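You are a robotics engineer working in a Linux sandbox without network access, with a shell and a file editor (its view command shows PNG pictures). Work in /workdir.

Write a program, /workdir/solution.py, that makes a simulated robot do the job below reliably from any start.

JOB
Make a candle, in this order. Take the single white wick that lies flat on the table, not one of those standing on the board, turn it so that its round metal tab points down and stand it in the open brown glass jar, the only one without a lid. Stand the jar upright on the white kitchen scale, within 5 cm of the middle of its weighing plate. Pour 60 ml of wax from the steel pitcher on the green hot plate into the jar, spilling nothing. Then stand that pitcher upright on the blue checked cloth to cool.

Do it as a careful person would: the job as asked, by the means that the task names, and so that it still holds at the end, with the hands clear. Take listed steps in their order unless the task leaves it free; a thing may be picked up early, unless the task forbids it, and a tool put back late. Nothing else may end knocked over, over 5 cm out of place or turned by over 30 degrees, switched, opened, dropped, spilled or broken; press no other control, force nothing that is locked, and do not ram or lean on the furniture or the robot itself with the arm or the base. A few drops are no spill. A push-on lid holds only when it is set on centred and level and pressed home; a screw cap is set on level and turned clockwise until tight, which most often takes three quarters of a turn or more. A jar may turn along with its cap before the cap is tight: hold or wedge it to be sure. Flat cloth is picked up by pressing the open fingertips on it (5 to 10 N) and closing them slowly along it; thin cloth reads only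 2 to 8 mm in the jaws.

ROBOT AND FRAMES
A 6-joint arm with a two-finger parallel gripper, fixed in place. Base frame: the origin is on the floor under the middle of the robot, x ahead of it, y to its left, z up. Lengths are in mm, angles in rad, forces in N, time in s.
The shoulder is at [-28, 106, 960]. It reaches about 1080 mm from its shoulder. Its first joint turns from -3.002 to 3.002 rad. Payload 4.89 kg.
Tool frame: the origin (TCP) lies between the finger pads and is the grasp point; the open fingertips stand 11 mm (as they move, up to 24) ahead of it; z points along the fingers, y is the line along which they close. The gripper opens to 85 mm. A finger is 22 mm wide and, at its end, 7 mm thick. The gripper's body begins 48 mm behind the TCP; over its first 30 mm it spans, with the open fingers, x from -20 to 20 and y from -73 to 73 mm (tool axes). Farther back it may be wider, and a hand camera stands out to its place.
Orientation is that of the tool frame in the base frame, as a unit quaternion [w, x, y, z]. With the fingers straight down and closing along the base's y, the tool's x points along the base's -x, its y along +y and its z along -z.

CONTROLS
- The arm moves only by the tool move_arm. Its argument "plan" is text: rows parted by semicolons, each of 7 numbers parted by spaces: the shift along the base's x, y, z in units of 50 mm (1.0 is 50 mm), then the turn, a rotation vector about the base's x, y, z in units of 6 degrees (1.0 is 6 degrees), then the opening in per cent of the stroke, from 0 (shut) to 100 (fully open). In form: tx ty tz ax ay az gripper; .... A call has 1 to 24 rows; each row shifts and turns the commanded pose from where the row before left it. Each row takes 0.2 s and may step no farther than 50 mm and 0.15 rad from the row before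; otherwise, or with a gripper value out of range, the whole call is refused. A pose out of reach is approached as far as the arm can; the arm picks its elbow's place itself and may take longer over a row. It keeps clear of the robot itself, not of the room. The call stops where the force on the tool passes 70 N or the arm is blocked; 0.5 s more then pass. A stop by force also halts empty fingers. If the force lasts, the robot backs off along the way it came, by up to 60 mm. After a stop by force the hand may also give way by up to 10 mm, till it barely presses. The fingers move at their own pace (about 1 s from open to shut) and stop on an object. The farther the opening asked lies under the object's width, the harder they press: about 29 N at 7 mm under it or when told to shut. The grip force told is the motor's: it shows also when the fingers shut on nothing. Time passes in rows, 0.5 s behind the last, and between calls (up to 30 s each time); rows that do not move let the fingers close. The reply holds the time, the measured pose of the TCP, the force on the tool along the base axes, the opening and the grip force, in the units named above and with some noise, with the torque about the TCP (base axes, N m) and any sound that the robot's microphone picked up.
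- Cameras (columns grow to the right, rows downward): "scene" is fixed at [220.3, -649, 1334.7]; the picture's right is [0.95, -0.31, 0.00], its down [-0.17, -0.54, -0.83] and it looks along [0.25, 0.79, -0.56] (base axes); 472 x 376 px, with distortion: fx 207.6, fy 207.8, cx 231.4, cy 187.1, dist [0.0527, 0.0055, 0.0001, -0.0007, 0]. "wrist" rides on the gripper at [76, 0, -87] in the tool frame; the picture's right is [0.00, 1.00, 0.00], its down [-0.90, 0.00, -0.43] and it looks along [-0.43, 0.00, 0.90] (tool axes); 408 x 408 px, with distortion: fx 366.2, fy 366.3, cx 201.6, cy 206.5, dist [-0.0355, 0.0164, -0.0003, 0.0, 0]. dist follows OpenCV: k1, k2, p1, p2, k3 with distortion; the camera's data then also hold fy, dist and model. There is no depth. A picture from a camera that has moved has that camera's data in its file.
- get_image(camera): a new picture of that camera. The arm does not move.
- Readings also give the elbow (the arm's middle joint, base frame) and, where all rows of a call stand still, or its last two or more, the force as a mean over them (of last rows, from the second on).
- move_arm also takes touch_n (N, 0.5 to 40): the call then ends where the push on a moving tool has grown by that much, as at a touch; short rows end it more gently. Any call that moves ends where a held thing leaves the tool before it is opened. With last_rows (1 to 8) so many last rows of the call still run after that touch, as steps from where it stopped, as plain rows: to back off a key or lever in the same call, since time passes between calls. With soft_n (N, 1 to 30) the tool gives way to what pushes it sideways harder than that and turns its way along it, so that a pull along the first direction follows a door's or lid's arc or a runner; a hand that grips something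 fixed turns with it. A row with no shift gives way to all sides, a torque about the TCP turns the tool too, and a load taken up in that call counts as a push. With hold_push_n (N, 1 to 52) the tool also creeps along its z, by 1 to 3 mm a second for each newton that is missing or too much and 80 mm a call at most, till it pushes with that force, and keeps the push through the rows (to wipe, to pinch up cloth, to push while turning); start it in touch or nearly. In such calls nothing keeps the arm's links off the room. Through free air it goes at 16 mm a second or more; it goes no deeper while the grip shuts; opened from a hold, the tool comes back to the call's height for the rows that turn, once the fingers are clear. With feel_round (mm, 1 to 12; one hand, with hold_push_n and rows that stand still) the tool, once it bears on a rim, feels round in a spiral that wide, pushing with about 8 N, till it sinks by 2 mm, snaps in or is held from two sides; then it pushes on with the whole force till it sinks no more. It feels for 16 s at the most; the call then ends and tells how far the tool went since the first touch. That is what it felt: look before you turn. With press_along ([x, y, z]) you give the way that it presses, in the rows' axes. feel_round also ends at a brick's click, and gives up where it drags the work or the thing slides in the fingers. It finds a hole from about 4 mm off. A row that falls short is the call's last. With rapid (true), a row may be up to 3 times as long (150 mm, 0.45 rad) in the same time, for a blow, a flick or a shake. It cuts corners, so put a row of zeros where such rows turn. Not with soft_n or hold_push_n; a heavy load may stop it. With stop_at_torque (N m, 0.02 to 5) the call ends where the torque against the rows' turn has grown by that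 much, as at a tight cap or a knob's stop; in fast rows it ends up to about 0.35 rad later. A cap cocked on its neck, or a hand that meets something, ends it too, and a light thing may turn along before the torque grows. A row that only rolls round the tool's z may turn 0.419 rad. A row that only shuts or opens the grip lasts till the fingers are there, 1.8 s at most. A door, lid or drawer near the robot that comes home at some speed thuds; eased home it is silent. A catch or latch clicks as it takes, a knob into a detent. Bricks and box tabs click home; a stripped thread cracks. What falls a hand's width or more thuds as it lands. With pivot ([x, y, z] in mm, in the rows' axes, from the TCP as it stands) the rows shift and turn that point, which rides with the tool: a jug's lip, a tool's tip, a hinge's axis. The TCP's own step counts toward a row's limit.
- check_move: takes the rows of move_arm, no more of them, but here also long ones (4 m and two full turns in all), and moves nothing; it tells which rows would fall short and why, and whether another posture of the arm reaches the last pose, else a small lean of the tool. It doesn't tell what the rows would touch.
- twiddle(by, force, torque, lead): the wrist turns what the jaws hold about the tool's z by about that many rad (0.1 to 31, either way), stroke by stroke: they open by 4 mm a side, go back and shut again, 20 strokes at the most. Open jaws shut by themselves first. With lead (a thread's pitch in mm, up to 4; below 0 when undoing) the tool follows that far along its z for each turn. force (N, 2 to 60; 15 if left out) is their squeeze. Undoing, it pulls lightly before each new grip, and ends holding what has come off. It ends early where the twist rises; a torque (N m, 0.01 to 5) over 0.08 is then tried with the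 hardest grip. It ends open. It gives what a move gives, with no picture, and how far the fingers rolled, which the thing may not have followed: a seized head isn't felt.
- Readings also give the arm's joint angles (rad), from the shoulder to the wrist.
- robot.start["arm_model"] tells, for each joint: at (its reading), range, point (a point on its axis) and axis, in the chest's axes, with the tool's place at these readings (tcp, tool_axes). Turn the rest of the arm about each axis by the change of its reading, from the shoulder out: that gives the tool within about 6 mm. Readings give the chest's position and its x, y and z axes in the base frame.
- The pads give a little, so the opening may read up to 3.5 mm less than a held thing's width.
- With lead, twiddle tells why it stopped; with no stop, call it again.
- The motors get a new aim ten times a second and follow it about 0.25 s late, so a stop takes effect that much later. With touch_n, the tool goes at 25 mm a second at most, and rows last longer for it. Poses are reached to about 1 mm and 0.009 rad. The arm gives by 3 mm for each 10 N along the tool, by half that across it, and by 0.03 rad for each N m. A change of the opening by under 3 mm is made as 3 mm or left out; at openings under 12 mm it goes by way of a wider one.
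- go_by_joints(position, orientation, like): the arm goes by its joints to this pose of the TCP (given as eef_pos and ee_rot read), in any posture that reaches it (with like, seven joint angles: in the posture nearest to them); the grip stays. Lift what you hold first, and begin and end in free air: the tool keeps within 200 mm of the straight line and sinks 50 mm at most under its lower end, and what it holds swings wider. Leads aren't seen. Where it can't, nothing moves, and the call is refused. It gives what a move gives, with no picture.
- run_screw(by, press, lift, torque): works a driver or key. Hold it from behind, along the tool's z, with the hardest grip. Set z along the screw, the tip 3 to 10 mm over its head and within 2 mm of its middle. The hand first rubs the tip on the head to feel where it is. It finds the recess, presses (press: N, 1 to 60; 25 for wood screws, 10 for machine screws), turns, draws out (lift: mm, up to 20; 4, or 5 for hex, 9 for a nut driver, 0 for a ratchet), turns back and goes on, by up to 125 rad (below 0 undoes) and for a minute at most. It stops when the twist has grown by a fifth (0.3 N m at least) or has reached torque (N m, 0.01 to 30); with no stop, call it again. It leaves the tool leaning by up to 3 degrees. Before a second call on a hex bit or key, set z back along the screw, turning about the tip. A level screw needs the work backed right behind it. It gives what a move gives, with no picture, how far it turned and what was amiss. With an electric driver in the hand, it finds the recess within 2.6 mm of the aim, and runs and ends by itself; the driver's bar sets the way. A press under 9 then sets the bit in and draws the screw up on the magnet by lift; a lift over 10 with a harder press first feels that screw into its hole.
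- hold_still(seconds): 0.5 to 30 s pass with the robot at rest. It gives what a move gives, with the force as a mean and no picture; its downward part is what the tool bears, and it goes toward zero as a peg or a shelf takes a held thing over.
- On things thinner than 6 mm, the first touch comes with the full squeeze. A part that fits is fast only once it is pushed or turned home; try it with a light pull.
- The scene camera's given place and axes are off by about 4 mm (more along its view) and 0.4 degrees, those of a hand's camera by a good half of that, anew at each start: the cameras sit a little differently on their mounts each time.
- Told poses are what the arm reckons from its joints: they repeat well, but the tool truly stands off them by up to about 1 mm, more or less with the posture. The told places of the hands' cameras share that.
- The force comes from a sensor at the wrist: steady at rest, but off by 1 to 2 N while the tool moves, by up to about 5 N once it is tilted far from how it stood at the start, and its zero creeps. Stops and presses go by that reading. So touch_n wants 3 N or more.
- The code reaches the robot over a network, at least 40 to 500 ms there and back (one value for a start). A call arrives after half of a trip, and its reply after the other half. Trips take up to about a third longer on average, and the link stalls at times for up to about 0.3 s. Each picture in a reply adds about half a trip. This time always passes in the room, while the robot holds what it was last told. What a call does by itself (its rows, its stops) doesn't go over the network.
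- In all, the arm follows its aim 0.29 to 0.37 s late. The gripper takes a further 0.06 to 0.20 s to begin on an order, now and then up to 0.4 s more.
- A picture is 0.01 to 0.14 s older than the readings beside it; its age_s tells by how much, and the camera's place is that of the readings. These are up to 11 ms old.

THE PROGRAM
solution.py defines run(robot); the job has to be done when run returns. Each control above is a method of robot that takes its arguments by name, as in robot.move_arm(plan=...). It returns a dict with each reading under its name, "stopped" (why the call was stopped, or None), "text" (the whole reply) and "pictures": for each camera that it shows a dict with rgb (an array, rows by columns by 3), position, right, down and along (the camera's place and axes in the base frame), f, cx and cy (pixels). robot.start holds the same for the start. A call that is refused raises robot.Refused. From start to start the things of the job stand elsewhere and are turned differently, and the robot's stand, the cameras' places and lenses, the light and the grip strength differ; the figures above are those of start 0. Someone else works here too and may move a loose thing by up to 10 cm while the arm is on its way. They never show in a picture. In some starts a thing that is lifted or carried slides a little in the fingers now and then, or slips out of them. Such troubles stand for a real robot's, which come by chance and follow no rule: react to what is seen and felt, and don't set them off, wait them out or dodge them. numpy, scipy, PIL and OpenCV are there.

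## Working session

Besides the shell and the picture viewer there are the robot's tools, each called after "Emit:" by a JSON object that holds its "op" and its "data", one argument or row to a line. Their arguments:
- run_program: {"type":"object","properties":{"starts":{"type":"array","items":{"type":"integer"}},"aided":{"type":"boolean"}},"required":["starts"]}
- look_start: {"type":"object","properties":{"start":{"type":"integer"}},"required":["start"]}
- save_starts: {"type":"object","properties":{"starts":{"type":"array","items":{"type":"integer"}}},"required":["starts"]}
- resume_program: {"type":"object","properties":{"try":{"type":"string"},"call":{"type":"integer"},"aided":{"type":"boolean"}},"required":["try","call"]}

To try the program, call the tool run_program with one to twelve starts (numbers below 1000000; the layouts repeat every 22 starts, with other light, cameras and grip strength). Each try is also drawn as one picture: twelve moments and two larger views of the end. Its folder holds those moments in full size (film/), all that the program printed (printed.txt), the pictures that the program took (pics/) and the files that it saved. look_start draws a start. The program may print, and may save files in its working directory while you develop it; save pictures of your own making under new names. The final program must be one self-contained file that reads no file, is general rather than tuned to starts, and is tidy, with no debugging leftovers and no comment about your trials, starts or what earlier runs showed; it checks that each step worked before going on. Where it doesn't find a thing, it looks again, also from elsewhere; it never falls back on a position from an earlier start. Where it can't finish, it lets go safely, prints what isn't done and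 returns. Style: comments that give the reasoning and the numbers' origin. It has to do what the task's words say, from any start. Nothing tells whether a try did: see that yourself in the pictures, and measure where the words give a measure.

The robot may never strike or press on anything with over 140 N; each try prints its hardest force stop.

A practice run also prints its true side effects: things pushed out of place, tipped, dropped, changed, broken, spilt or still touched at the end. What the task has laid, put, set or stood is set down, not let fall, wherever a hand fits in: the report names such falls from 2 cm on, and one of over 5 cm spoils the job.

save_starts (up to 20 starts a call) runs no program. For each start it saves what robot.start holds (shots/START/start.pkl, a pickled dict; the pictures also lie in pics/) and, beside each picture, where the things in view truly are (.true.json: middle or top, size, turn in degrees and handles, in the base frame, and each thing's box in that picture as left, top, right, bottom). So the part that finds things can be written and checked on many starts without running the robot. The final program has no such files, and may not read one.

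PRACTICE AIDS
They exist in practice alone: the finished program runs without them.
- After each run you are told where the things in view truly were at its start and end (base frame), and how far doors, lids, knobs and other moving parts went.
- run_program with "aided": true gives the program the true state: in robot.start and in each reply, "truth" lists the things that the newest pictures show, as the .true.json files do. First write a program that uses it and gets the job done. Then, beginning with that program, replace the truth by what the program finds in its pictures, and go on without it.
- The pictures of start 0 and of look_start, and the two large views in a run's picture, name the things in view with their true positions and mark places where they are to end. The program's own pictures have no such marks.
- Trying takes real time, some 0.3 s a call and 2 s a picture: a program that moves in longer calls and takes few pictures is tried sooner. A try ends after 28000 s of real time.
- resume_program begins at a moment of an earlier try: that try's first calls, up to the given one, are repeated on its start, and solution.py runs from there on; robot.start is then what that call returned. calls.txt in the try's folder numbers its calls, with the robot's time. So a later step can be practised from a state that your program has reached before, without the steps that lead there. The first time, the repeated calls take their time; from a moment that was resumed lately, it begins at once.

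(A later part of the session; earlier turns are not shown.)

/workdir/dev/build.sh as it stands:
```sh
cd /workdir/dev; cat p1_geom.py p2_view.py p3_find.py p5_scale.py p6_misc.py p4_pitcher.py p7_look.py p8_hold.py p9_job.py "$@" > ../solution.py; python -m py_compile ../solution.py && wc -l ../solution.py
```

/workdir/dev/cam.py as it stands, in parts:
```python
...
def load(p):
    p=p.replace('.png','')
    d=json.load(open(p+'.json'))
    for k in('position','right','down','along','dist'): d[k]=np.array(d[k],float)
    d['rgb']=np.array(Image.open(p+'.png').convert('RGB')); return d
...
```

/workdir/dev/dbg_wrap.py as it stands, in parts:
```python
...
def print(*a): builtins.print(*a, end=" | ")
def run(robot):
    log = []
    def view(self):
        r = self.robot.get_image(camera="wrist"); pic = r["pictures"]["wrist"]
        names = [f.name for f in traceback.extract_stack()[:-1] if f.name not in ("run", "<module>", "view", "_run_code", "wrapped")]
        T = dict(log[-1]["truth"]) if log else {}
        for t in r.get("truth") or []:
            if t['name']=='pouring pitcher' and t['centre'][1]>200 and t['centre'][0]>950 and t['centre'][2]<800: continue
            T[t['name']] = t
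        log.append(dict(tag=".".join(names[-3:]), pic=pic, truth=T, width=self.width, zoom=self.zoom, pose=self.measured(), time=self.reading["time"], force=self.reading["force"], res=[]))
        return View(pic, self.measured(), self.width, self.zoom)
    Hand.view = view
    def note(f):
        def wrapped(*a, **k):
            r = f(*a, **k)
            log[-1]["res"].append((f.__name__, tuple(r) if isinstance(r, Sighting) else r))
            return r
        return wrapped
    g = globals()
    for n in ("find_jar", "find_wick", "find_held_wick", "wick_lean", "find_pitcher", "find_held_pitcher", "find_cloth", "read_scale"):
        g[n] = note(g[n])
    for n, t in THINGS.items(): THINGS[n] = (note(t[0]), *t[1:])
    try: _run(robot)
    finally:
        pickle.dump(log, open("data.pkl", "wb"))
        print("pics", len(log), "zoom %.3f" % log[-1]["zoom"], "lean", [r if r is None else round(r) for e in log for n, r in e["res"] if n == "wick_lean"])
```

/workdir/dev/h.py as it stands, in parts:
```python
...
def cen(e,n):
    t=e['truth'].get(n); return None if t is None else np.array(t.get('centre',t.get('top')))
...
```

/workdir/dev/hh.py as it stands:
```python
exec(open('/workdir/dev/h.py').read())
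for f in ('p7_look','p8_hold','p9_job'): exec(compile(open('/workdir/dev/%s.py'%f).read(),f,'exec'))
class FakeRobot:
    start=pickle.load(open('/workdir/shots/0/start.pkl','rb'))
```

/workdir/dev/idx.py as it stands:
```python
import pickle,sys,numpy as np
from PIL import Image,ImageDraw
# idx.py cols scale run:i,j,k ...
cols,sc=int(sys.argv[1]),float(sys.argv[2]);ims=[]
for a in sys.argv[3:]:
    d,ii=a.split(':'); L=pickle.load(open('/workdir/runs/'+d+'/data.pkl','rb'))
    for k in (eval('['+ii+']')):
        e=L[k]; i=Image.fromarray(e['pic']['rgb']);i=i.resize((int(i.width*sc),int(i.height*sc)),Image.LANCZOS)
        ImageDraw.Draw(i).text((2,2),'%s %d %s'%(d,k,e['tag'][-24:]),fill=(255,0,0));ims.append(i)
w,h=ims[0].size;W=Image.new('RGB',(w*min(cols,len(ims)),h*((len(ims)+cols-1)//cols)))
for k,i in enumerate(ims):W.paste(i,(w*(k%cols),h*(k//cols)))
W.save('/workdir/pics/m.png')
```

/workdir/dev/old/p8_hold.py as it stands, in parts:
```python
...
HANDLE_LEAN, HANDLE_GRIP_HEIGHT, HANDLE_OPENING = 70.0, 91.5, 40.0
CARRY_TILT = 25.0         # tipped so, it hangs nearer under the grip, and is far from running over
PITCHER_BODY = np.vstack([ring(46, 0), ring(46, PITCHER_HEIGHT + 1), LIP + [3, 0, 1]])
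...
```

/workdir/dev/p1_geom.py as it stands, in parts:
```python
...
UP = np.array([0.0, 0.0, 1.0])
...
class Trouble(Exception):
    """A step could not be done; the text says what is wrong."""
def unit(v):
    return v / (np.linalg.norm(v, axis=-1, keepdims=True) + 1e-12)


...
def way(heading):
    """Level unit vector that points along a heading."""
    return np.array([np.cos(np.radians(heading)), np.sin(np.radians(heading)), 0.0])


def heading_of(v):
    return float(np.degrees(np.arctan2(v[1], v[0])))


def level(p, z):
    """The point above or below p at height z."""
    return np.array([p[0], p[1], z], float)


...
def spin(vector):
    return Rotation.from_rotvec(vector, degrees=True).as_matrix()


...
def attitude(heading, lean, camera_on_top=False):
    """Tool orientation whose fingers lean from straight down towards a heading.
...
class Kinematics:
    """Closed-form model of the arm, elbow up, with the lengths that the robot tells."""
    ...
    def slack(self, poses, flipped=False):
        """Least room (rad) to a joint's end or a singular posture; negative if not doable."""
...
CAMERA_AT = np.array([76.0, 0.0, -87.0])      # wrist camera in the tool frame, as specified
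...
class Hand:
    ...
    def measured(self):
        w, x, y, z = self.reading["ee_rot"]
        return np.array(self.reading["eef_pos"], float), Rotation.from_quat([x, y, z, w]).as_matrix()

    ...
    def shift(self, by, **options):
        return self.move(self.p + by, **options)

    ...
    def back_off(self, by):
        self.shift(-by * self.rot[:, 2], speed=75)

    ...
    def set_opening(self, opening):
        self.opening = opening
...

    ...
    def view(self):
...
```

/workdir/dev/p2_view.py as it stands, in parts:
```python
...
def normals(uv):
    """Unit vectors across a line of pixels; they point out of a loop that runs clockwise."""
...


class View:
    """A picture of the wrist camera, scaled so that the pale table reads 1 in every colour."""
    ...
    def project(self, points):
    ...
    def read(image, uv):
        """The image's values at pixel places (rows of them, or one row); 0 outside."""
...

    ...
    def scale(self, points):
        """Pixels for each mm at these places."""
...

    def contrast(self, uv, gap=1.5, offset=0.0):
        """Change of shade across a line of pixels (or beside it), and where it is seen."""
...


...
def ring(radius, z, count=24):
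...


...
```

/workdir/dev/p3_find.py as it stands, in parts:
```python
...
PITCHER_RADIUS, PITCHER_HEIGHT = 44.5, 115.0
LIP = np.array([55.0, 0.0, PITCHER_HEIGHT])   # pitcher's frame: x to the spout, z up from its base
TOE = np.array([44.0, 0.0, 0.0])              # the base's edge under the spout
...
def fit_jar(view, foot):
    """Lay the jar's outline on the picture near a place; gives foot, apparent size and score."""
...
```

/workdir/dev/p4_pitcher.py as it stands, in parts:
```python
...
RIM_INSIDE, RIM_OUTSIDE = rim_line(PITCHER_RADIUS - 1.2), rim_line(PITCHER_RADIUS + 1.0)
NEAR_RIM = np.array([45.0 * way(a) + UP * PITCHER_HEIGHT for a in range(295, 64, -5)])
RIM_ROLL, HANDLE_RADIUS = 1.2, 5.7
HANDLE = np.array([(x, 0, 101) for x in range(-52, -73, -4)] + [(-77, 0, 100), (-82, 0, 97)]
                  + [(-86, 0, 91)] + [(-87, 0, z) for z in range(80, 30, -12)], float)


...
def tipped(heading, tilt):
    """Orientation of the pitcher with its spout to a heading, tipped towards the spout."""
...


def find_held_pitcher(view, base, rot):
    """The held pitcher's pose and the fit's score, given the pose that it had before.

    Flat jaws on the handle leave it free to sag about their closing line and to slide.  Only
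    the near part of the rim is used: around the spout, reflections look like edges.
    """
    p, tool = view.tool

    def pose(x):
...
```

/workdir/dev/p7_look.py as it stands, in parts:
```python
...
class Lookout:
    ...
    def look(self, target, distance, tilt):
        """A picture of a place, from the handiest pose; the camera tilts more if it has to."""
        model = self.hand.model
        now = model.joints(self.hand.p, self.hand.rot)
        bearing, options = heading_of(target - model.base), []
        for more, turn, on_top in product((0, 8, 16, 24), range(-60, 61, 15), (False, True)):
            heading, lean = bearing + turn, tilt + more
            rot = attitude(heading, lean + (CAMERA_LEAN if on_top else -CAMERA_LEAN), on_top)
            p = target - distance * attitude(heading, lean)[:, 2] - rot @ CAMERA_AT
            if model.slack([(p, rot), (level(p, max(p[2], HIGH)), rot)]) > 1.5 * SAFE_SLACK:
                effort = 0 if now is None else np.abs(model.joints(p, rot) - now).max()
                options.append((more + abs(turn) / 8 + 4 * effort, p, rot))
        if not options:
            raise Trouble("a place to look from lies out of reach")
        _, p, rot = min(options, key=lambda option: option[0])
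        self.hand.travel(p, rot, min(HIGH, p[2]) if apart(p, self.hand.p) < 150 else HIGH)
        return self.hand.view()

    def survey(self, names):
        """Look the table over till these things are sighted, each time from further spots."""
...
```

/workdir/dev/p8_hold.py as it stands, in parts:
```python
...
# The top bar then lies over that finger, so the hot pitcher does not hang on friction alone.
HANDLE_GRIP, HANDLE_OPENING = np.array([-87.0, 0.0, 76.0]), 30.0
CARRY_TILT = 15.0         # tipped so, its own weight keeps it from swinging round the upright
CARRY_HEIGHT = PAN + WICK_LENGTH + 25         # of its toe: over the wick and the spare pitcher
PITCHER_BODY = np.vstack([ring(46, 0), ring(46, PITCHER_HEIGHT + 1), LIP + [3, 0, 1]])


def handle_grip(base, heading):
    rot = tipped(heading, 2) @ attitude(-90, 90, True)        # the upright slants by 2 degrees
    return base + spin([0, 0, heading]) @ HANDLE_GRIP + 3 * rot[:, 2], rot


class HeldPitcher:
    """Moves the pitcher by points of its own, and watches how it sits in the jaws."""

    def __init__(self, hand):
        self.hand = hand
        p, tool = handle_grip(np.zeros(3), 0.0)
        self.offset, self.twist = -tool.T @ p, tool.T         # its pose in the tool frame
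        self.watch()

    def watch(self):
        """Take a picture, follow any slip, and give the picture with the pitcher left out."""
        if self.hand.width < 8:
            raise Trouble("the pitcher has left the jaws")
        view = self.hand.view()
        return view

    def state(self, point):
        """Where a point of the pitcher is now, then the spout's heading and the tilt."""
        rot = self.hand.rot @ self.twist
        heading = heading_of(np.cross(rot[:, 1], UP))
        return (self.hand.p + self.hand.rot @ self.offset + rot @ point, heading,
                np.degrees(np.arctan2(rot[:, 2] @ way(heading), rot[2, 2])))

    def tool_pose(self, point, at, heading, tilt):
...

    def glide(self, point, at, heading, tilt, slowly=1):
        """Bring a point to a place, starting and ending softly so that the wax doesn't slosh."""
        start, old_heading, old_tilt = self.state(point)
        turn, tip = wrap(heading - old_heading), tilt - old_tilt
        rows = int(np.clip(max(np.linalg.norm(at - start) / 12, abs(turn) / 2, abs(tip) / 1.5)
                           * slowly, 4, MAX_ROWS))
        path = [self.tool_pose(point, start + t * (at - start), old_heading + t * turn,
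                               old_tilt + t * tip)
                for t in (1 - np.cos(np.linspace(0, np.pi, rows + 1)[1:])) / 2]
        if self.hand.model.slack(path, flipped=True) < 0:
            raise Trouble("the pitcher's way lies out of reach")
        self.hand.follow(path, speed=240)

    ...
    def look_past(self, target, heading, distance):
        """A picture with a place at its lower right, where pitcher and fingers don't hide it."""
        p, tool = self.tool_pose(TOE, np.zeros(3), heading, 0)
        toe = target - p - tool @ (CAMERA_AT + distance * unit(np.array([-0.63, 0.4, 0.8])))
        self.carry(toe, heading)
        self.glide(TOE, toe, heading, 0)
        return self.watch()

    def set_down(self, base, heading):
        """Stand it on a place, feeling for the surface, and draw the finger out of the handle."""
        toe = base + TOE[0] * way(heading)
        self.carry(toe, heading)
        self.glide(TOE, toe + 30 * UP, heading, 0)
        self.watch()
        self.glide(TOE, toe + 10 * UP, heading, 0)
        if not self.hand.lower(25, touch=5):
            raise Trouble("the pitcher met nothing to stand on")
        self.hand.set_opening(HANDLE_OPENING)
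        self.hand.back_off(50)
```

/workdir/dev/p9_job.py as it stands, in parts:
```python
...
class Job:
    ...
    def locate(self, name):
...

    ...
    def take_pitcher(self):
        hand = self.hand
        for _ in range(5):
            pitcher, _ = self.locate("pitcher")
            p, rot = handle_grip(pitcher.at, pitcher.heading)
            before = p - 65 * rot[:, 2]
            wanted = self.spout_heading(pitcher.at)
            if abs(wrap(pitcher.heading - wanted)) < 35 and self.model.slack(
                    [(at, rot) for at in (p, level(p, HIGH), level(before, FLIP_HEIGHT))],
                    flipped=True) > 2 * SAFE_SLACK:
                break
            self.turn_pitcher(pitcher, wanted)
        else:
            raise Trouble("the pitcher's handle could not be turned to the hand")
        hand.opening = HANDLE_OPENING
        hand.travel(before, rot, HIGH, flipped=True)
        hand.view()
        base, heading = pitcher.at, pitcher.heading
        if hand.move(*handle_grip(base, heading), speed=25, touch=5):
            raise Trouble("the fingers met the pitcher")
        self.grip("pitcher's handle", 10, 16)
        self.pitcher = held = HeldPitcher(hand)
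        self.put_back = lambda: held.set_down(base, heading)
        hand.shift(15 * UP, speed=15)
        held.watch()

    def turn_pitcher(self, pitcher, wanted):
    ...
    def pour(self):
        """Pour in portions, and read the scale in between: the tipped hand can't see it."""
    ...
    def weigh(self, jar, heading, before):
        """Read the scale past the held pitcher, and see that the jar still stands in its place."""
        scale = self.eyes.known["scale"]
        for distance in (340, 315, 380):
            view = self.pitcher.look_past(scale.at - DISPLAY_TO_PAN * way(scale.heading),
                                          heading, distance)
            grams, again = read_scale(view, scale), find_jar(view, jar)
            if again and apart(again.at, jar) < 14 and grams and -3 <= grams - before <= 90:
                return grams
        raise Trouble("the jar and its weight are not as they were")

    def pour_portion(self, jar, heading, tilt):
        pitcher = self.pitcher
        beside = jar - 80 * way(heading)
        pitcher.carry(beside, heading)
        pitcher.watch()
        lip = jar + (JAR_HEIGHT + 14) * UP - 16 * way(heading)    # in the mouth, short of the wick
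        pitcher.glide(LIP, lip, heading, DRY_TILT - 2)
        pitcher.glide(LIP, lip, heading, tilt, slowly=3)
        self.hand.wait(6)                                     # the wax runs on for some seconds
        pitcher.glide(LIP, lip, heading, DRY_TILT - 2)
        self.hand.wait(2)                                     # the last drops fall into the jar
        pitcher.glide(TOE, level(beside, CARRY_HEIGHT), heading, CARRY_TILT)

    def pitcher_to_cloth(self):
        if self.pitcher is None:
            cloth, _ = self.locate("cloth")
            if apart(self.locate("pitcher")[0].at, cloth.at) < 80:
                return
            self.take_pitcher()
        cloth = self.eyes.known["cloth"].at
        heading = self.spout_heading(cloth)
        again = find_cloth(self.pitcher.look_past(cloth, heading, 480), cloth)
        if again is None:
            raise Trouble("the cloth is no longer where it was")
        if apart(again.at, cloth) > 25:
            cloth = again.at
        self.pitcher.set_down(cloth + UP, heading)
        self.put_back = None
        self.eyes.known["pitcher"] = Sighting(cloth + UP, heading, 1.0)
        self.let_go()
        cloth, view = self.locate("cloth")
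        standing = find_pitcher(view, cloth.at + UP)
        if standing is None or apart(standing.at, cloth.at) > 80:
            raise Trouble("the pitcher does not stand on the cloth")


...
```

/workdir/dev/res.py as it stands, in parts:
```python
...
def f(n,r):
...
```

View /workdir/pics/m.png

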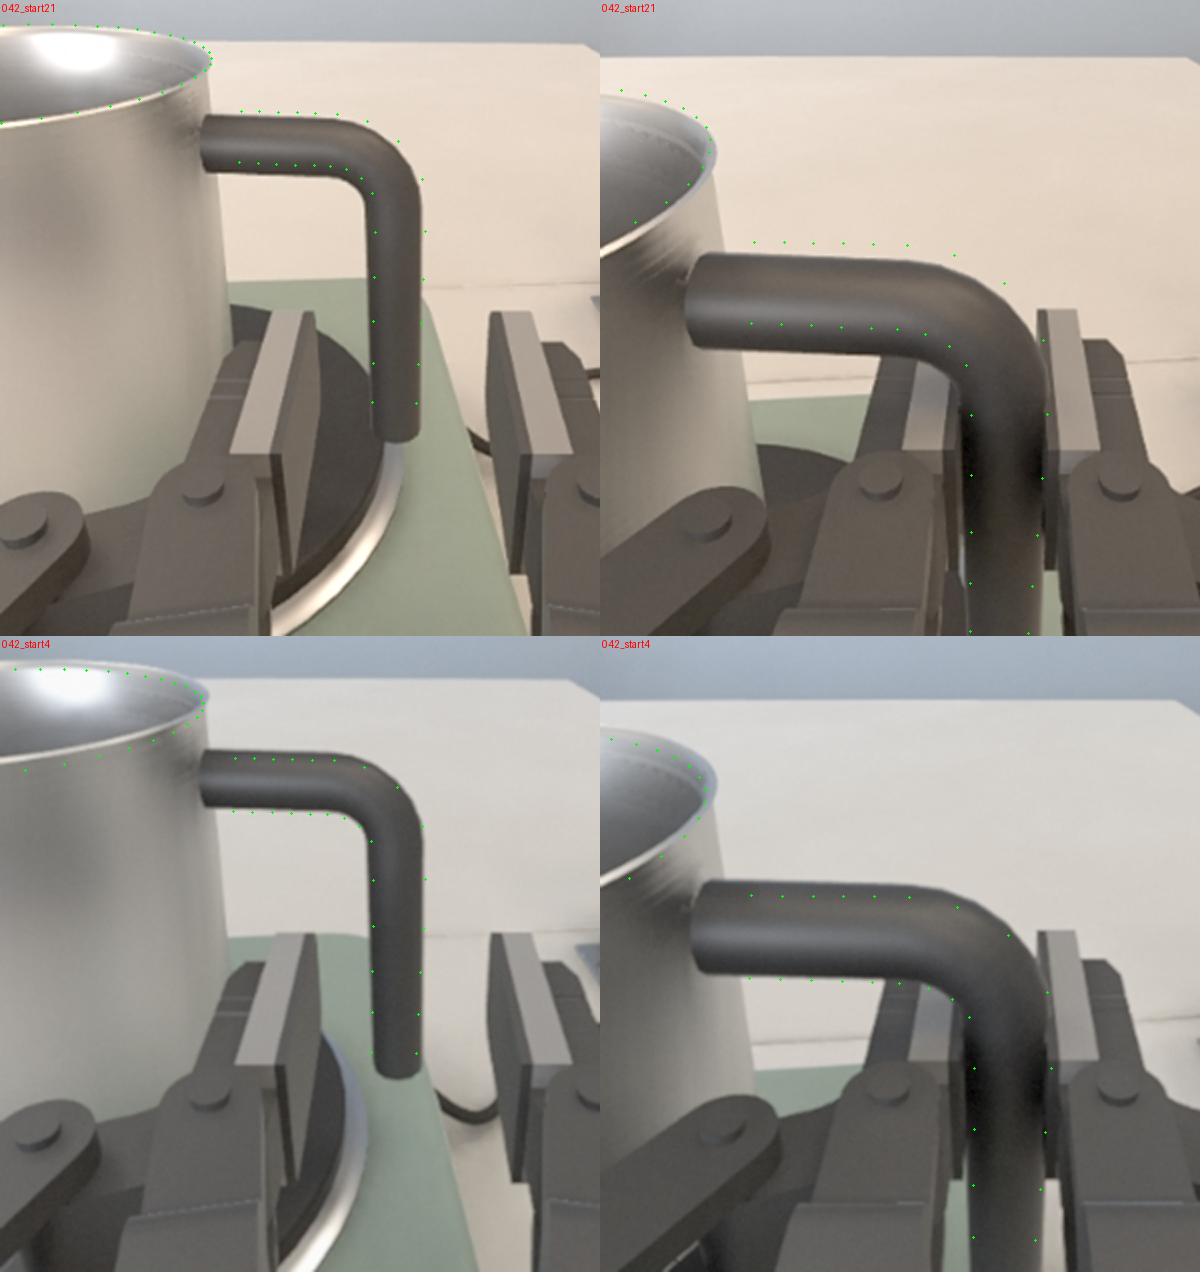

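```bash
cd /workdir; python - <<'E'
s=open('dev/p4_pitcher.py').read()
a=s.index("def find_held_pitcher")
s=s[:a]+'''def swivelled(base, rot, x):
    """A pose of the pitcher, shifted along its own axes and turned about the handle's upright."""
    turned = rot @ spin([0, 0, x[3]])
    return base + rot @ (HANDLE_GRIP + x[:3]) - turned @ HANDLE_GRIP, turned


def fit_handle(view, base, rot, play):
    """From close beside the handle: how the pitcher is swivelled from a pose, or None.

    `play` tells how large the three shifts and the turn are likely to be.
    """
    def edges(x):
        at, turned = swivelled(base, rot, x)
        line = at + HANDLE @ turned.T
        uv = view.project(line)
        aside = HANDLE_RADIUS * view.scale(line) * normals(uv)
        return np.array([uv + aside, (uv - aside)[::-1]])

    def score(x):
        change, seen = view.contrast(edges(x))
        return (np.tanh(change / 0.3) * seen).sum() / max(seen.sum(), 12)

    def settle(x):
        for reach in (12, 6, 3):
            uv, offsets = edges(x), np.arange(-reach, reach + 0.1, 0.25)
            change = np.multiply(*view.contrast(uv, 1.5, offsets[:, None, None, None]))
            across, weight = normals(uv), np.clip(change.max(0) / 0.6, 0, 1)
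            edge = uv + offsets[change.argmax(0), None] * across
            # A weak pull to the given pose settles what the outline leaves open.
            x = least_squares(lambda x: np.r_[(weight * ((edges(x) - edge) * across).sum(-1)).ravel(),
                                              x / play], x, loss="soft_l1").x
        return x

    guesses = [np.array(k) * play for k in product((-1, 0, 1), (-1, 0, 1), (0,), (-2, -1, 0, 1, 2))]
    x = max(map(settle, sorted(guesses, key=score)[-3:] + [np.zeros(4)]), key=score)
    return x if score(x) > 0.6 else None
'''
s=s.replace('''NEAR_RIM = np.array([45.0 * way(a) + UP * PITCHER_HEIGHT for a in range(295, 64, -5)])
RIM_ROLL, HANDLE_RADIUS = 1.2, 5.7
HANDLE = np.array([(x, 0, 101) for x in range(-52, -73, -4)] + [(-77, 0, 100), (-82, 0, 97)]
                  + [(-86, 0, 91)] + [(-87, 0, z) for z in range(80, 30, -12)], float)
''','''# The handle's middle line: out from the wall, round a bend, and down at a slight slant.
HANDLE = np.array([(x, 0, 101) for x in range(-50, -72, -3)] + [(-75, 0, 100.5), (-81, 0, 97.5)]
                  + [(-85, 0, 92)] + [(-89 + z / 30, 0, z) for z in range(84, 30, -10)], float)
HANDLE_RADIUS, HANDLE_GRIP = 6.0, np.array([-86.5, 0.0, 78.0])
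''')
open('dev/p4_pitcher.py','w').write(s)
s=open('dev/p8_hold.py').read()
s=s.replace("HANDLE_GRIP, HANDLE_OPENING = np.array([-87.0, 0.0, 76.0]), 30.0","HANDLE_OPENING = 30.0")
open('dev/p8_hold.py','w').write(s)
E
cat > /tmp/t.py <<'E'
exec(open('/workdir/dev/hh.py').read())
def old(base,h):
    rot = tipped(h, 2) @ attitude(-90, 90, True); return base + spin([0, 0, h]) @ [-87,0,76] + 3 * rot[:, 2], rot
p0,t0=old(np.zeros(3),0); off,tw=-t0.T@p0,t0.T
for d in ('042_start21','042_start4'):
  for k,e in enumerate(pickle.load(open('/workdir/runs/%s/data.pkl'%d,'rb'))):
    if k>36 or not (e['tag'].endswith('take_pitcher') or 'watch' in e['tag']): continue
    v=View(e['pic'],e['pose'],e['width'],e['zoom']); t=e['truth']['pouring pitcher']; t1=time.time()
    if e['width']>20:
        R=spin([0,0,t['yaw']]); b=np.array(t['centre'])-R@[-23.5,0,57.5]
        for err in ([0,0,0,0],[6,0,0,3],[-6,5,0,-3],[0,-6,0,0]):
            bb,RR=swivelled(b,R,np.array(err,float)); x=fit_handle(v,bb,RR,np.array([6,6,2,3.])); print(d,k,'pre',err,None if x is None else (x+err).round(1))
    else:
        p,tool=e['pose']; b,R=p+tool@off,tool@tw; x=fit_handle(v,b,R,np.array([1,5,2,6.]))
        if x is None: print(k,None); continue
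        b,R=swivelled(b,R,x*[0,1,0,1]); print(d,k,e['width'],x.round(1),'centre err',(b+R@[-23.5,0,57.5]-t['centre']).round(1),'yaw err %.1f'%(heading_of(R[:,0])-t['yaw']),'%.2fs'%(time.time()-t1))
E
python /tmp/t.py
```

```text
042_start21 23 pre [0, 0, 0, 0] [0.7 6.4 0.7 1. ]
042_start21 23 pre [6, 0, 0, 3] [1.  6.5 0.7 1.9]
042_start21 23 pre [-6, 5, 0, -3] [0.5 7.1 0.7 0.4]
042_start21 23 pre [0, -6, 0, 0] [0.6 6.5 0.7 1. ]
042_start21 24 12.4 [-1.8  8.1  3.4 -1.1] centre err [-8.4  3.3 -0.5] yaw err -0.4 0.09s
042_start21 25 12.4 [-1.3  8.1  3.3 -1.6] centre err [-8.8  2.1 -0.6] yaw err -1.2 0.08s
042_start21 26 12.4 [-1.1 12.8  3.2 -2.9] centre err [-9.8 -0.6  0.3] yaw err 0.4 0.09s
042_start21 27 12.9 [-1.1 14.7  2.9 -7.9] centre err [-7.3 -0.2  0.1] yaw err 0.3 0.14s
042_start21 28 13.1 [-0.9 14.6  3.7 -7. ] centre err [-8.   0.4  0.8] yaw err 1.4 0.08s
042_start21 29 16.1 [-0.5 16.2  2.2 -8.7] centre err [-7.3  1.5  1.1] yaw err 3.6 0.09s
30 None
31 None
32 None
33 None
34 None
35 None
36 None
042_start4 18 pre [0, 0, 0, 0] [0.3 1.4 1.9 0.8]
042_start4 18 pre [6, 0, 0, 3] [0.4 1.5 1.9 1.5]
042_start4 18 pre [-6, 5, 0, -3] [ 0.4  2.3  2.  -0. ]
042_start4 18 pre [0, -6, 0, 0] [0.3 1.1 1.8 0.6]
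042_start4 19 12.3 [-1.7  5.4  5.   1. ] centre err [-4.7  2.5 -1.2] yaw err 0.0 0.07s
042_start4 20 12.3 [-1.6  4.6  4.4  1. ] centre err [-4.1  2.6 -0.5] yaw err -0.0 0.08s
042_start4 21 12.3 [-1.9  5.3  4.9  1. ] centre err [-5.7  0.7 -0.9] yaw err 0.1 0.10s
042_start4 22 12.3 [-1.5  5.1  5.2  1.2] centre err [-5.4 -0.3 -0.8] yaw err 0.6 0.09s
042_start4 23 12.3 [-1.7  5.1  5.2  0.7] centre err [-5.   0.1 -1.3] yaw err -0.1 0.09s
24 None
```

```bash
cd /workdir; python - <<'E'
s=open('dev/p4_pitcher.py').read()
s=s.replace('''        uv = view.project(line)
        aside = HANDLE_RADIUS * view.scale(line) * normals(uv)
        return np.array([uv + aside, (uv - aside)[::-1]])
''','''        aside = HANDLE_RADIUS * unit(np.cross(np.gradient(line, axis=0), line - view.at))
        return view.project([line + aside, (line - aside)[::-1]])
''')
open('dev/p4_pitcher.py','w').write(s)
E
for r in 6.0 6.2; do sed -i "s/^HANDLE_RADIUS, HANDLE_GRIP = [0-9.]*/HANDLE_RADIUS, HANDLE_GRIP = $r/" dev/p4_pitcher.py; python /tmp/t.py | grep -v None | grep -v "pre .[-6]"; done
```

```text
042_start21 23 pre [0, 0, 0, 0] [0.6 4.7 0.  0.7]
042_start21 23 pre [0, -6, 0, 0] [0.7 4.6 0.  0.8]
042_start21 24 12.4 [-1.8  3.8  1.1 -0.4] centre err [-4.9  2.9 -0.5] yaw err 0.3 0.08s
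042_start21 25 12.4 [-1.2  4.   1.  -1. ] centre err [-5.4  1.7 -0.6] yaw err -0.5 0.08s
042_start21 26 12.4 [-0.6  8.   0.4 -2.2] centre err [-6.   0.7  0.2] yaw err 1.1 0.08s
042_start21 27 12.9 [-1.1  9.8 -0.  -7.2] centre err [-3.4  1.1  0.1] yaw err 1.0 0.07s
042_start21 28 13.1 [-0.6  9.7  0.7 -6.4] centre err [-4.   1.7  0.8] yaw err 2.0 0.06s
042_start21 29 16.1 [-1.2 12.5 -0.3 -8.6] centre err [-3.9  2.6  1.1] yaw err 3.7 0.08s
042_start4 18 pre [0, 0, 0, 0] [ 0.3 -0.9  1.   0.2]
042_start4 18 pre [0, -6, 0, 0] [ 0.3 -1.2  0.9  0.4]
042_start4 19 12.3 [-2.1  1.4  2.8  1.3] centre err [-1.   2.  -1.2] yaw err 0.2 0.07s
042_start4 20 12.3 [-1.9  1.   2.4  1. ] centre err [-0.5  2.1 -0.5] yaw err 0.0 0.08s
042_start4 21 12.3 [-2.2  1.7  2.9  0.9] centre err [-2.2  1.8 -0.9] yaw err 0.1 0.08s
042_start4 22 12.3 [-2.   1.5  3.2  1.1] centre err [-1.8  0.8 -0.8] yaw err 0.5 0.09s
042_start4 23 12.3 [-2.2  1.3  3.   0.6] centre err [-1.3  1.2 -1.3] yaw err -0.2 0.09s
042_start21 23 pre [0, 0, 0, 0] [ 0.8  0.7 -1.4  0.4]
042_start21 23 pre [0, -6, 0, 0] [ 0.8  0.4 -1.5  0.5]
042_start21 24 12.4 [-1.8  1.7 -0.4 -0.8] centre err [-2.4  2.5 -0.5] yaw err -0.1 0.09s
042_start21 25 12.4 [-1.1  1.9 -0.4 -1.5] centre err [-2.9  1.3 -0.6] yaw err -1.0 0.08s
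042_start21 26 12.4 [-0.4  5.8 -0.9 -1.9] centre err [-4.2  1.3  0.2] yaw err 1.4 0.07s
042_start21 27 12.9 [-0.6  7.4 -1.6 -7.1] centre err [-1.1  1.9  0.1] yaw err 1.1 0.07s
042_start21 28 13.1 [-0.6  8.1 -0.7 -7.4] centre err [-1.4  2.4  0.8] yaw err 1.0 0.06s
042_start21 29 16.1 [-1.5 10.7 -1.8 -9. ] centre err [-1.7  3.3  1.1] yaw err 3.2 0.07s
042_start4 18 pre [0, 0, 0, 0] [ 0.3 -4.7 -0.4 -0.2]
042_start4 18 pre [0, -6, 0, 0] [ 0.3 -5.1 -0.5 -0.2]
042_start4 19 12.3 [-2.1 -0.8  1.4  0.6] centre err [ 1.9  1.6 -1.2] yaw err -0.5 0.07s
042_start4 20 12.3 [-1.9 -1.   1.1  0.7] centre err [ 1.9  1.7 -0.5] yaw err -0.4 0.06s
042_start4 21 12.3 [-2.2 -1.   1.2  0.5] centre err [ 0.7  2.7 -0.9] yaw err -0.3 0.07s
042_start4 22 12.3 [-2.2 -0.9  1.6  0.5] centre err [ 1.1  1.7 -0.8] yaw err -0.1 0.06s
042_start4 23 12.3 [-2.3 -0.9  1.6  0.2] centre err [ 1.2  2.  -1.3] yaw err -0.6 0.07s
```

```bash
cd /workdir; python - <<'E'
s=open('dev/p4_pitcher.py').read()
s=s.replace("HANDLE_RADIUS, HANDLE_GRIP = 6.2, np.array([-86.5, 0.0, 78.0])","HANDLE_RADIUS, HANDLE_GRIP = 6.15, np.array([-85.5, 0.0, 78.0])")
open('dev/p4_pitcher.py','w').write(s)
s=open('dev/p8_hold.py').read()
s=s.replace('''    return base + spin([0, 0, heading]) @ HANDLE_GRIP + 3 * rot[:, 2], rot
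''','''    # On the front half of the pads: further back, the fingers would curl round it and lose it.
    return base + spin([0, 0, heading]) @ HANDLE_GRIP - 7 * rot[:, 2], rot
''')
a=s.index("    def __init__(self, hand):"); b=s.index("    def state(self")
s=s[:a]+'''    def __init__(self, hand):
        self.hand = hand
        p, tool = handle_grip(np.zeros(3), 0.0)
        self.offset, self.twist = -tool.T @ p, tool.T         # its pose in the tool frame

    def follow_slip(self):
        """Look how it sits; tell if that is well enough to pour.

        The jaws and the top bar leave it free only to slide along the fingers and to swivel.
        """
        view = self.hand.view()
        p, tool = view.tool
        x = fit_handle(view, p + tool @ self.offset, tool @ self.twist, np.array([1, 4, 2, 6.0]))
        if x is None or not 11 < self.hand.width < 15.5:
            return False
        self.offset, self.twist = swivelled(self.offset, self.twist, x * [0, 1, 0, 1])
        return abs(self.twist[2, 0]) < 0.35                   # 20 degrees of swivel

'''+s[b:]
s=s.replace('''        start, old_heading, old_tilt = self.state(point)
        turn, tip''','''        if self.hand.width < 8:
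            raise Trouble("the pitcher has left the jaws")
        self.hand.p, self.hand.rot = self.hand.measured()     # under load, small errors add up
        start, old_heading, old_tilt = self.state(point)
        turn, tip''')
s=s.replace("return self.watch()","return self.hand.view()").replace('''        self.watch()
        self.glide(TOE, toe + 10''','''        self.follow_slip()
        self.glide(TOE, toe + 10''')
s=s.replace('''        self.hand.set_opening(HANDLE_OPENING)
        self.hand.back_off(50)
''','''        self.hand.set_opening(HANDLE_OPENING + 6)
        self.hand.shift(-4 * UP, speed=20)                    # away from the top bar
        self.hand.back_off(50)
''')
s=s.replace("CARRY_TILT = 15.0 ","CARRY_TILT = 25.0 ")
s=s.replace("PITCHER_BODY = np.vstack([ring(46, 0), ring(46, PITCHER_HEIGHT + 1), LIP + [3, 0, 1]])\n","")
open('dev/p8_hold.py','w').write(s)
s=open('dev/p9_job.py').read()
s=s.replace('''        hand.view()
        base, heading = pitcher.at, pitcher.heading
''','''        x = fit_handle(hand.view(), pitcher.at, tipped(pitcher.heading, 0), np.array([6, 3, 2, 3.0]))
        if x is None or np.abs(x).max() > 12:
            raise Trouble("the pitcher is no longer where it was")
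        # From here the camera tells well where the handle is to the side, but not how far off.
        base, heading = pitcher.at + x[0] * way(pitcher.heading), pitcher.heading
        hand.shift(base - pitcher.at)
''')
s=s.replace('''        held.watch()
''','')
s=s.replace('''        pitcher.watch()
        lip =''','''        if not pitcher.follow_slip():
            raise Trouble("the pitcher no longer sits right in the jaws")
        lip =''')
s=s.replace("beside = jar - 80 * way(heading)","beside = jar - 90 * way(heading)")
open('dev/p9_job.py','w').write(s)
s=open('dev/dbg_wrap.py').read()
s=s.replace('"find_held_pitcher"','"fit_handle"')
open('dev/dbg_wrap.py','w').write(s)
E
cat > dev/from_pour.py <<'E'

def _setup(self):
    self.eyes.survey(["scale","hot plate","pitcher","cloth"])
    self.eyes.known["jar"]=self.eyes.known["scale"]
    jar, view = self.locate("jar"); self.hand.zoom *= fit_jar(view, jar.at)[1]
Job.stand_wick=_setup
E
sh dev/build.sh from_pour.py dbg_wrap.py
```

```text
1450 ../solution.py
```

Emit:
{"op": "resume_program", "data": {
  "try": "042_start21",
  "call": 100,
  "aided": true
}}

```text
start 21: the program ran to its end; ended at 1197 s after 360 calls; force stops 0; side effects: spilled 56 ml or g; the machine was left at fault (fault pitcher); something was spilt; picture: runs/043_start21/film.png
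truly, at the start (base frame, mm): waxed wick middle [445.0, 56.0, 745.0], turned -90.0 degrees; candle jar middle [407.0, 275.0, 783.0], turned -56.0 degrees; kitchen scale pan top [728.0, 440.0, 758.0], turned -90.0 degrees; pouring pitcher middle [988.0, 27.0, 871.0], turned 175.0 degrees; cleaning cloth middle [650.0, -287.0, 741.0], its own corners [[515.0, -165.0, 741.0], [529.0, -421.0, 741.0], [784.0, -410.0, 741.0], [773.0, -151.0, 742.0]], 100% lying open; teaspoon middle [610.0, -70.0, 747.0], turned -80.0 degrees; petal bowl middle [720.0, -60.0, 768.0], turned -90.0 degrees; spray bottle middle [930.0, -370.0, 875.0], turned 110.0 degrees
truly, at the end (base frame, mm): waxed wick middle [747.0, 441.0, 823.0], turned -136.0 degrees; candle jar middle [748.0, 440.0, 801.0], turned -135.0 degrees; kitchen scale pan top [728.0, 440.0, 758.0], turned -90.0 degrees; pouring pitcher middle [923.0, 52.0, 871.0], turned 69.0 degrees; cleaning cloth middle [650.0, -287.0, 741.0], its own corners [[515.0, -165.0, 741.0], [529.0, -421.0, 741.0], [784.0, -410.0, 741.0], [773.0, -151.0, 742.0]], 100% lying open; kitchen scale tare button middle [624.0, 385.0, 759.0], slid to -0.0 (shut 0.0, open 2.0); kitchen scale middle [710.0, 440.0, 749.0], turned -90.0 degrees; soy wax block middle [672.0, 238.0, 751.0], turned -93.0 degrees; soy wax block middle [722.0, 238.0, 751.0], turned -86.0 degrees; soy wax block middle [675.0, 180.0, 751.0], turned -82.0 degrees; soy wax block middle [725.0, 180.0, 751.0], turned -88.0 degrees; wax tray middle [700.0, 180.0, 749.0], turned -87.0 degrees; pen middle [711.0, 580.0, 744.0], turned 6.0 degrees; soy wax block middle [678.0, 122.0, 751.0], turned -84.0 degrees; pen middle [703.0, 616.0, 744.0], turned 1.0 degrees; soy wax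 block middle [728.0, 122.0, 751.0], turned -90.0 degrees
truly, parts that move: heat dial turns from 0 (shut) to 150 (open) degrees: 0 at the start, 0 to 0 on the way, 0 at the end; kitchen scale tare button slides from 0 (shut) to 2 (open) mm: -0 at the start, -0 to -0 on the way, -0 at the end; spray bottle trigger turns from 0 (shut) to 20 (open) degrees: -0 at the start, -0 to -0 on the way, -0 at the end
196>52.5 | 196>56.0 | 196>59.5 | 227>61.3 | 231>62.8 | 231>64.3 | Trouble (pour 60 ml of wax): the pitcher no longer sits right in the jaws | 231>50.5 | 231>52.0 | 231>53.5 | 231>54.9 | Trouble (pour 60 ml of wax): the pitcher no longer sits right in the jaws | Trouble (pour 60 ml of wax): the jar could not be made out | Not done: pour 60 ml of wax; stand the pitcher on the cloth | pics 109 zoom 1.025 lean [3] |
```

```bash
cd /workdir; python dev/res.py 043_start21 0-109 pouring | grep -v "survey\|locate" | cut -c1-200
```

```text
10 c128 _as_main.pour.take_pitcher t261 w29.7 [861.  -3. 892.] andle [ 0.9 -0.1 -1.7 -0.2] ([942.0, 49.0, 871.0], 82.0, 0)
11 c136 pour.weigh.look_past t282 w12.4 [432. 514. 874.] scale 196; jar [744. 441. 758.] h0 s0.82 ([421.0, 574.0, 855.0], 104.0, 1)
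12 c139 r.pour_portion.follow_slip t293 w12.4 [ 793.  271. 1028.] andle [ 0.5  6.6 -0.3 -5.4] ([784.0, 317.0, 985.0], 100.0, 25)
13 c148 pour.weigh.look_past t323 w12.4 [426. 496. 874.] scale 196; jar [742. 441. 758.] h0 s0.84 ([408.0, 555.0, 855.0], 106.0, 4)
14 c151 r.pour_portion.follow_slip t333 w12.4 [ 799.  273. 1028.] andle [ 0.8  2.2  0.4 -1.8] ([785.0, 317.0, 985.0], 103.0, 26)
15 c160 pour.weigh.look_past t365 w12.4 [424. 490. 873.] scale 196; jar [742. 441. 758.] h0 s0.85 ([406.0, 547.0, 851.0], 98.0, 13)
16 c163 r.pour_portion.follow_slip t375 w12.4 [ 802.  273. 1029.] andle [ 0.8 -1.  -1.2 -3.7] ([788.0, 316.0, 984.0], 97.0, 29)
17 c172 pour.weigh.look_past t408 w12.4 [421. 478. 873.] scale 227; jar [743. 441. 758.] h0 s0.89 ([401.0, 533.0, 851.0], 100.0, 14)
18 c175 r.pour_portion.follow_slip t418 w12.4 [ 800.  273. 1028.] andle [ 0.8 -1.9 -1.6 -0.4] ([785.0, 313.0, 982.0], 96.0, 32)
19 c184 pour.weigh.look_past t452 w12.4 [422. 476. 873.] scale 231; jar [750. 441. 758.] h0 s0.87 ([403.0, 531.0, 850.0], 98.0, 16)
20 c187 r.pour_portion.follow_slip t462 w12.4 [ 798.  273. 1029.] andle [ 1.  -3.4 -3.9  1. ] ([787.0, 311.0, 982.0], 92.0, 35)
21 c196 pour.weigh.look_past t496 w12.4 [422. 479. 873.] scale 231; jar [748. 442. 758.] h0 s0.84 ([406.0, 531.0, 846.0], 91.0, 25)
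22 c199 r.pour_portion.follow_slip t507 w12.4 [ 794.  271. 1028.] andle [ 1.6 -2.1 -5.   3.6] ([784.0, 307.0, 979.0], 88.0, 37)
23 c208 pour.weigh.look_past t541 w12.4 [425. 492. 872.] scale 231; jar [747. 442. 758.] h0 s0.83 ([414.0, 541.0, 840.0], 81.0, 31)
24 c211 r.pour_portion.follow_slip t551 w12.4 [ 792.  271. 1029.] andle None ([787.0, 302.0, 978.0], 74.0, 41)
25 c214 mbda>.set_down.follow_slip t561 w13.6 [926. -11. 925.] andle None ([936.0, 36.0, 893.0], 55.0, 32)
77 c341 _as_main.pour.take_pitcher t861 w29.7 [844.  17. 891.] andle [ 1.2  0.2 -1.7 -0.5] ([936.0, 48.0, 871.0], 67.0, 0)
78 c349 pour.weigh.look_past t882 w12.4 [433. 514. 873.] scale 231; jar [747. 441. 758.] h0 s0.78 ([419.0, 573.0, 854.0], 99.0, 5)
79 c352 r.pour_portion.follow_slip t892 w12.4 [ 793.  272. 1029.] andle [ 0.6  9.3  0.3 -6.6] ([783.0, 318.0, 986.0], 98.0, 25)
80 c361 pour.weigh.look_past t921 w12.4 [425. 492. 873.] scale 231; jar [747. 442. 758.] h0 s0.81 ([405.0, 549.0, 853.0], 102.0, 7)
81 c364 r.pour_portion.follow_slip t931 w12.4 [ 802.  274. 1028.] andle [ 0.5  1.1 -0.2 -4. ] ([788.0, 317.0, 984.0], 99.0, 27)
82 c373 pour.weigh.look_past t961 w12.4 [421. 477. 873.] scale 231; jar [750. 441. 758.] h0 s0.85 ([399.0, 532.0, 852.0], 104.0, 10)
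83 c376 r.pour_portion.follow_slip t971 w12.4 [ 803.  274. 1028.] andle [ 0.1 -0.4 -0.6 -1. ] ([786.0, 315.0, 983.0], 101.0, 29)
84 c385 pour.weigh.look_past t1002 w12.4 [421. 474. 873.] scale 231; jar [750. 441. 758.] h0 s0.87 ([401.0, 527.0, 848.0], 97.0, 19)
85 c388 r.pour_portion.follow_slip t1012 w12.4 [ 803.  275. 1029.] andle [ 0.7 -2.7 -2.6 -0.2] ([787.0, 313.0, 982.0], 95.0, 33)
86 c397 pour.weigh.look_past t1043 w12.4 [421. 473. 873.] scale 231; jar [749. 441. 758.] h0 s0.88 ([404.0, 524.0, 845.0], 92.0, 23)
87 c400 r.pour_portion.follow_slip t1052 w12.4 [ 800.  273. 1029.] andle None ([790.0, 305.0, 979.0], 82.0, 40)
88 c403 mbda>.set_down.follow_slip t1062 w12.9 [912.  -9. 922.] andle None ([932.0, 38.0, 891.0], 47.0, 27)
```

```bash
cd /workdir; python dev/idx.py 4 0.9 043_start21:11,12,13,15,17,19,21,23
```

```text
(no output)
```

View /workdir/pics/m.png

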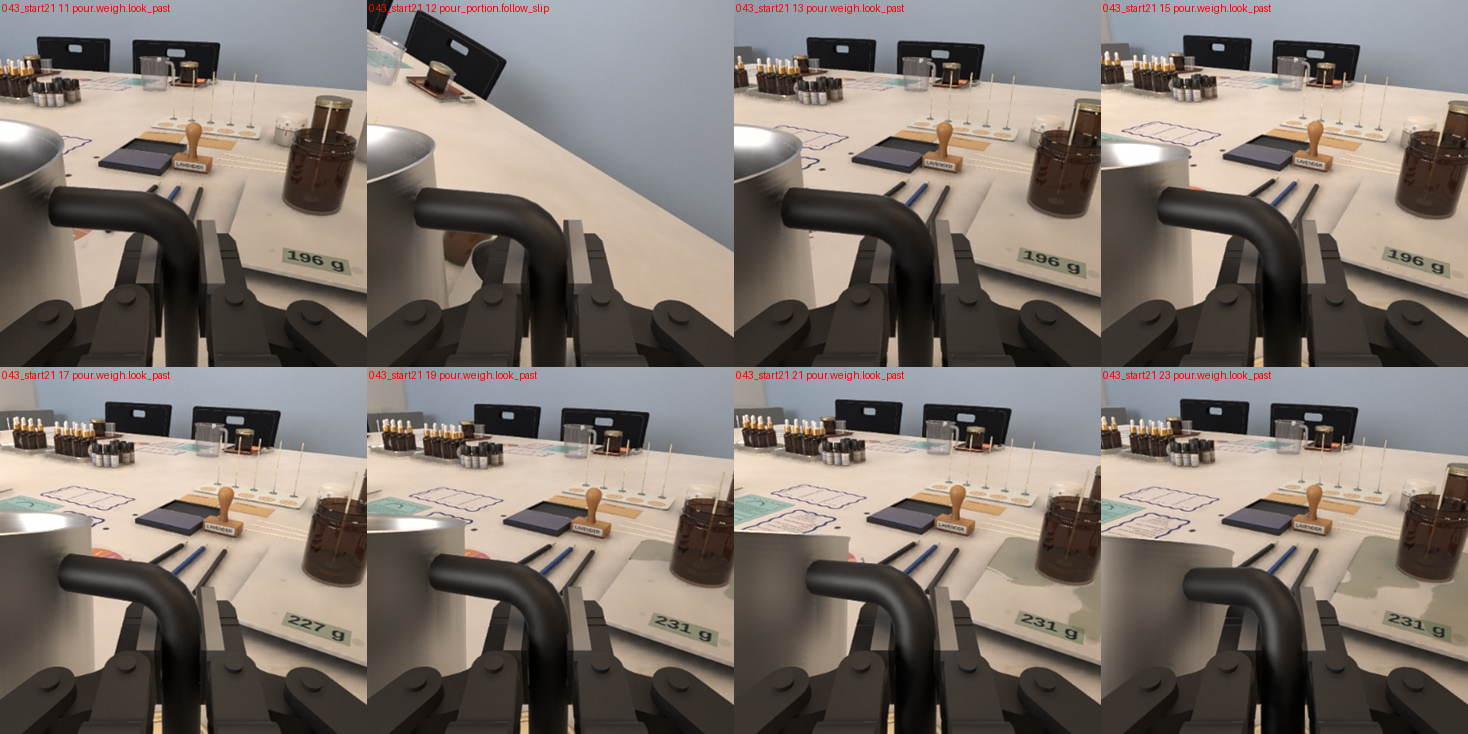

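```bash
cd /workdir; cat > /tmp/t.py <<'E'
exec(open('/workdir/dev/h.py').read())
for d in sorted(glob.glob('/workdir/runs/03[59]_*'))+sorted(glob.glob('/workdir/runs/02[6-9]_*'))+sorted(glob.glob('/workdir/runs/03[0-4]_*')):
    try: L=pickle.load(open(d+'/data.pkl','rb'))
    except Exception: continue
    out=[];last=None;t0=None
    for e in L:
        if not ('watch' in e['tag'] or '__init__' in e['tag']) or 'pouring pitcher' not in e.get('truth',{}): continue
        p,tool=e['pose']; c=tool.T@(cen(e,'pouring pitcher')-p)
        if last is None: last=c;t0=e['time']
        if np.linalg.norm(c-last)>2.5: out.append('t%.0f %s'%(e['time']-t0,(c-last).round().astype(int))); last=c
        t1=e['time']
    if t0: print(d.split('/')[-1],'held %.0fs'%(t1-t0),'; '.join(out))
E
python /tmp/t.py
```

```text
035_start16 held 136s 
035_start17 held 109s 
035_start18 held 118s 
035_start19 held 128s 
035_start20 held 136s t15 [-2  0  2]; t131 [-3  0  0]
035_start21 held 6s 
035_start8 held 143s t15 [-4 -1 -2]; t31 [-4  1  0]
039_start23 held 141s t125 [-4  0 -1]
039_start24 held 134s t13 [-5  0 -1]; t106 [4 0 7]
039_start25 held 114s t45 [-1  0  5]
039_start26 held 108s 
039_start27 held 128s 
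039_start28 held 112s t49 [-3  1  0]
039_start29 held 105s 
039_start30 held 114s 
039_start31 held 141s 
039_start32 held 113s 
039_start33 held 117s t102 [-3  0 -1]; t114 [-3  0  1]
026_start0 held 130s 
026_start11 held 113s 
026_start4 held 109s t7 [-3  1  7]; t32 [-3 -1  2]; t40 [-5  0  5]; t105 [-3  0  0]
```

```bash
cd /workdir; mkdir -p dev/rod; cp dev/p*.py dev/rod/; python - <<'E'
s=open('dev/p4_pitcher.py').read()
s=s.replace("np.array([-85.5, 0.0, 78.0])","np.array([-62.5, 0.0, 101.0])")
open('dev/p4_pitcher.py','w').write(s)
s=open('dev/p8_hold.py').read()
s=s.replace("    rot = tipped(heading, 2) @ attitude(-90, 90, True)        # the upright slants by 2 degrees\n","    rot = tipped(heading, -90) @ attitude(-90, 90, True)\n")
s=s.replace('''        view = self.hand.view()
        p, tool = view.tool
        x = fit''','''        view = self.hand.view()
        return True
        p, tool = view.tool
        x = fit''')
s=s.replace("np.zeros(3), heading, 0)","np.zeros(3), heading, CARRY_TILT)").replace("np.array([-0.63, 0.4, 0.8])","np.array([-0.3, 0.46, 0.96])").replace('''        self.glide(TOE, toe, heading, 0)
        return''','''        self.glide(TOE, toe, heading, CARRY_TILT)
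        return''')
s=s.replace("        self.hand.shift(-4 * UP, speed=20)                    # away from the top bar\n","").replace("HANDLE_OPENING + 6","HANDLE_OPENING")
open('dev/p8_hold.py','w').write(s)
s=open('dev/p9_job.py').read()
s=s.replace("for distance in (340, 315, 380):","for distance in (380, 400, 430):").replace("DISPLAY_TO_PAN * way(scale.heading),\n                                          heading, distance)","DISPLAY_TO_PAN * way(scale.heading),\n                                          heading - 10, distance)")
open('dev/p9_job.py','w').write(s)
E
cat > /tmp/t.py <<'E'
exec(open('/workdir/dev/hh.py').read())
m=Kinematics(FakeRobot.start); P=HeldPitcher(None)
print(handle_grip(np.zeros(3),90)[1].round(2))
for W in ([445,6],[545,106],[445,106],[545,6]):
    W=np.array([*W,0.]); jar=W+[303,384,758]; h0=heading_of(jar-m.base)+75
    out=[]
    for h in (h0-30,h0-20,h0-10,h0,h0+10):
        p,tool=P.tool_pose(TOE,np.zeros(3),h,25); toe=W+[179,384,758]-p-tool@(CAMERA_AT+380*unit(np.array([-.3,.46,.96])))
        out.append(((toe-W).round().astype(int).tolist(),round(float(m.slack([P.tool_pose(TOE,t,h,25) for t in (toe,level(toe,903))],True)),2)))
    print(W,round(h0),out, m.slack([P.tool_pose(LIP,jar+[0,-16,100],h0,t) for t in (25,50,70)],True))
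    c=W+[205,-343,741]; h=heading_of(c-m.base)+75
    p,tool=P.tool_pose(TOE,np.zeros(3),h,25); toe=c-p-tool@(CAMERA_AT+480*unit(np.array([-.3,.46,.96]))); print('  cloth',toe.round(),m.slack([P.tool_pose(TOE,toe,h,25)],True))
E
python /tmp/t.py
```

```text
[[ 0.  0.  1.]
 [-1. -0.  0.]
 [ 0. -1.  0.]]
[445.   6.   0.] 105 [([-23, 539, 776], -0.09), ([-47, 502, 776], 0.11), ([-64, 461, 776], 0.36), ([-73, 418, 776], 0.32), ([-75, 373, 776], 0.13)] 1.036166405597116
  cloth [484. -47. 808.] 0.21490899978221822
[545. 106.   0.] 107 [([-29, 531, 776], 0.03), ([-51, 493, 776], 0.24), ([-67, 451, 776], 0.5), ([-75, 407, 776], 0.58), ([-75, 363, 776], 0.45)] 1.0788517358663876
  cloth [532.  17. 808.] 0.309150990474123
[445. 106.   0.] 110 [([-38, 518, 776], -0.05), ([-58, 478, 776], 0.16), ([-70, 436, 776], 0.41), ([-76, 392, 776], 0.45), ([-73, 347, 776], 0.28)] 1.1675321891531034
  cloth [445.  28. 808.] 0.1473553135295611
[545.   6.   0.] 101 [([-14, 551, 776], -0.0), ([-40, 515, 776], 0.21), ([-59, 475, 776], 0.47), ([-71, 432, 776], 0.47), ([-76, 388, 776], 0.42)] 1.1666924035604023
  cloth [565. -58. 808.] 0.38963973697873877
```

```bash
cd /workdir; sed -i 's/look_past(cloth, heading, 480)/look_past(cloth, heading - 5, 520)/' dev/p9_job.py; sh dev/build.sh from_pour.py dbg_wrap.py; cat > dev/rel.py <<'E'
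exec(open('/workdir/dev/h.py').read())
# pitcher's centre in the tool frame, yaw and tilt against the tool's, for each picture while held
for d in sys.argv[1:]:
    L=pickle.load(open('/workdir/runs/'+d+'/data.pkl','rb'))
    for k,e in enumerate(L):
        if not 8<e['width']<20: continue
        p,tool=e['pose']; t=e['truth']['pouring pitcher']; R=tool@(tipped(0,-90)@attitude(-90,90,True)).T
        print(k,e['tag'][-11:],'t%.0f w%.1f'%(e['time'],e['width']),(tool.T@(np.array(t['centre'])-p)).round(),'yaw %.0f tilt %.0f'%(t['yaw']-heading_of(R[:,0]),t['tilt']-np.degrees(np.arccos(R[2,2]))),[(n,r if n=='read_scale' else None if r is None else np.round(r[0] if isinstance(r,tuple) else r,1).tolist()) for n,r in e['res']])
E
```

```text
1450 ../solution.py
```

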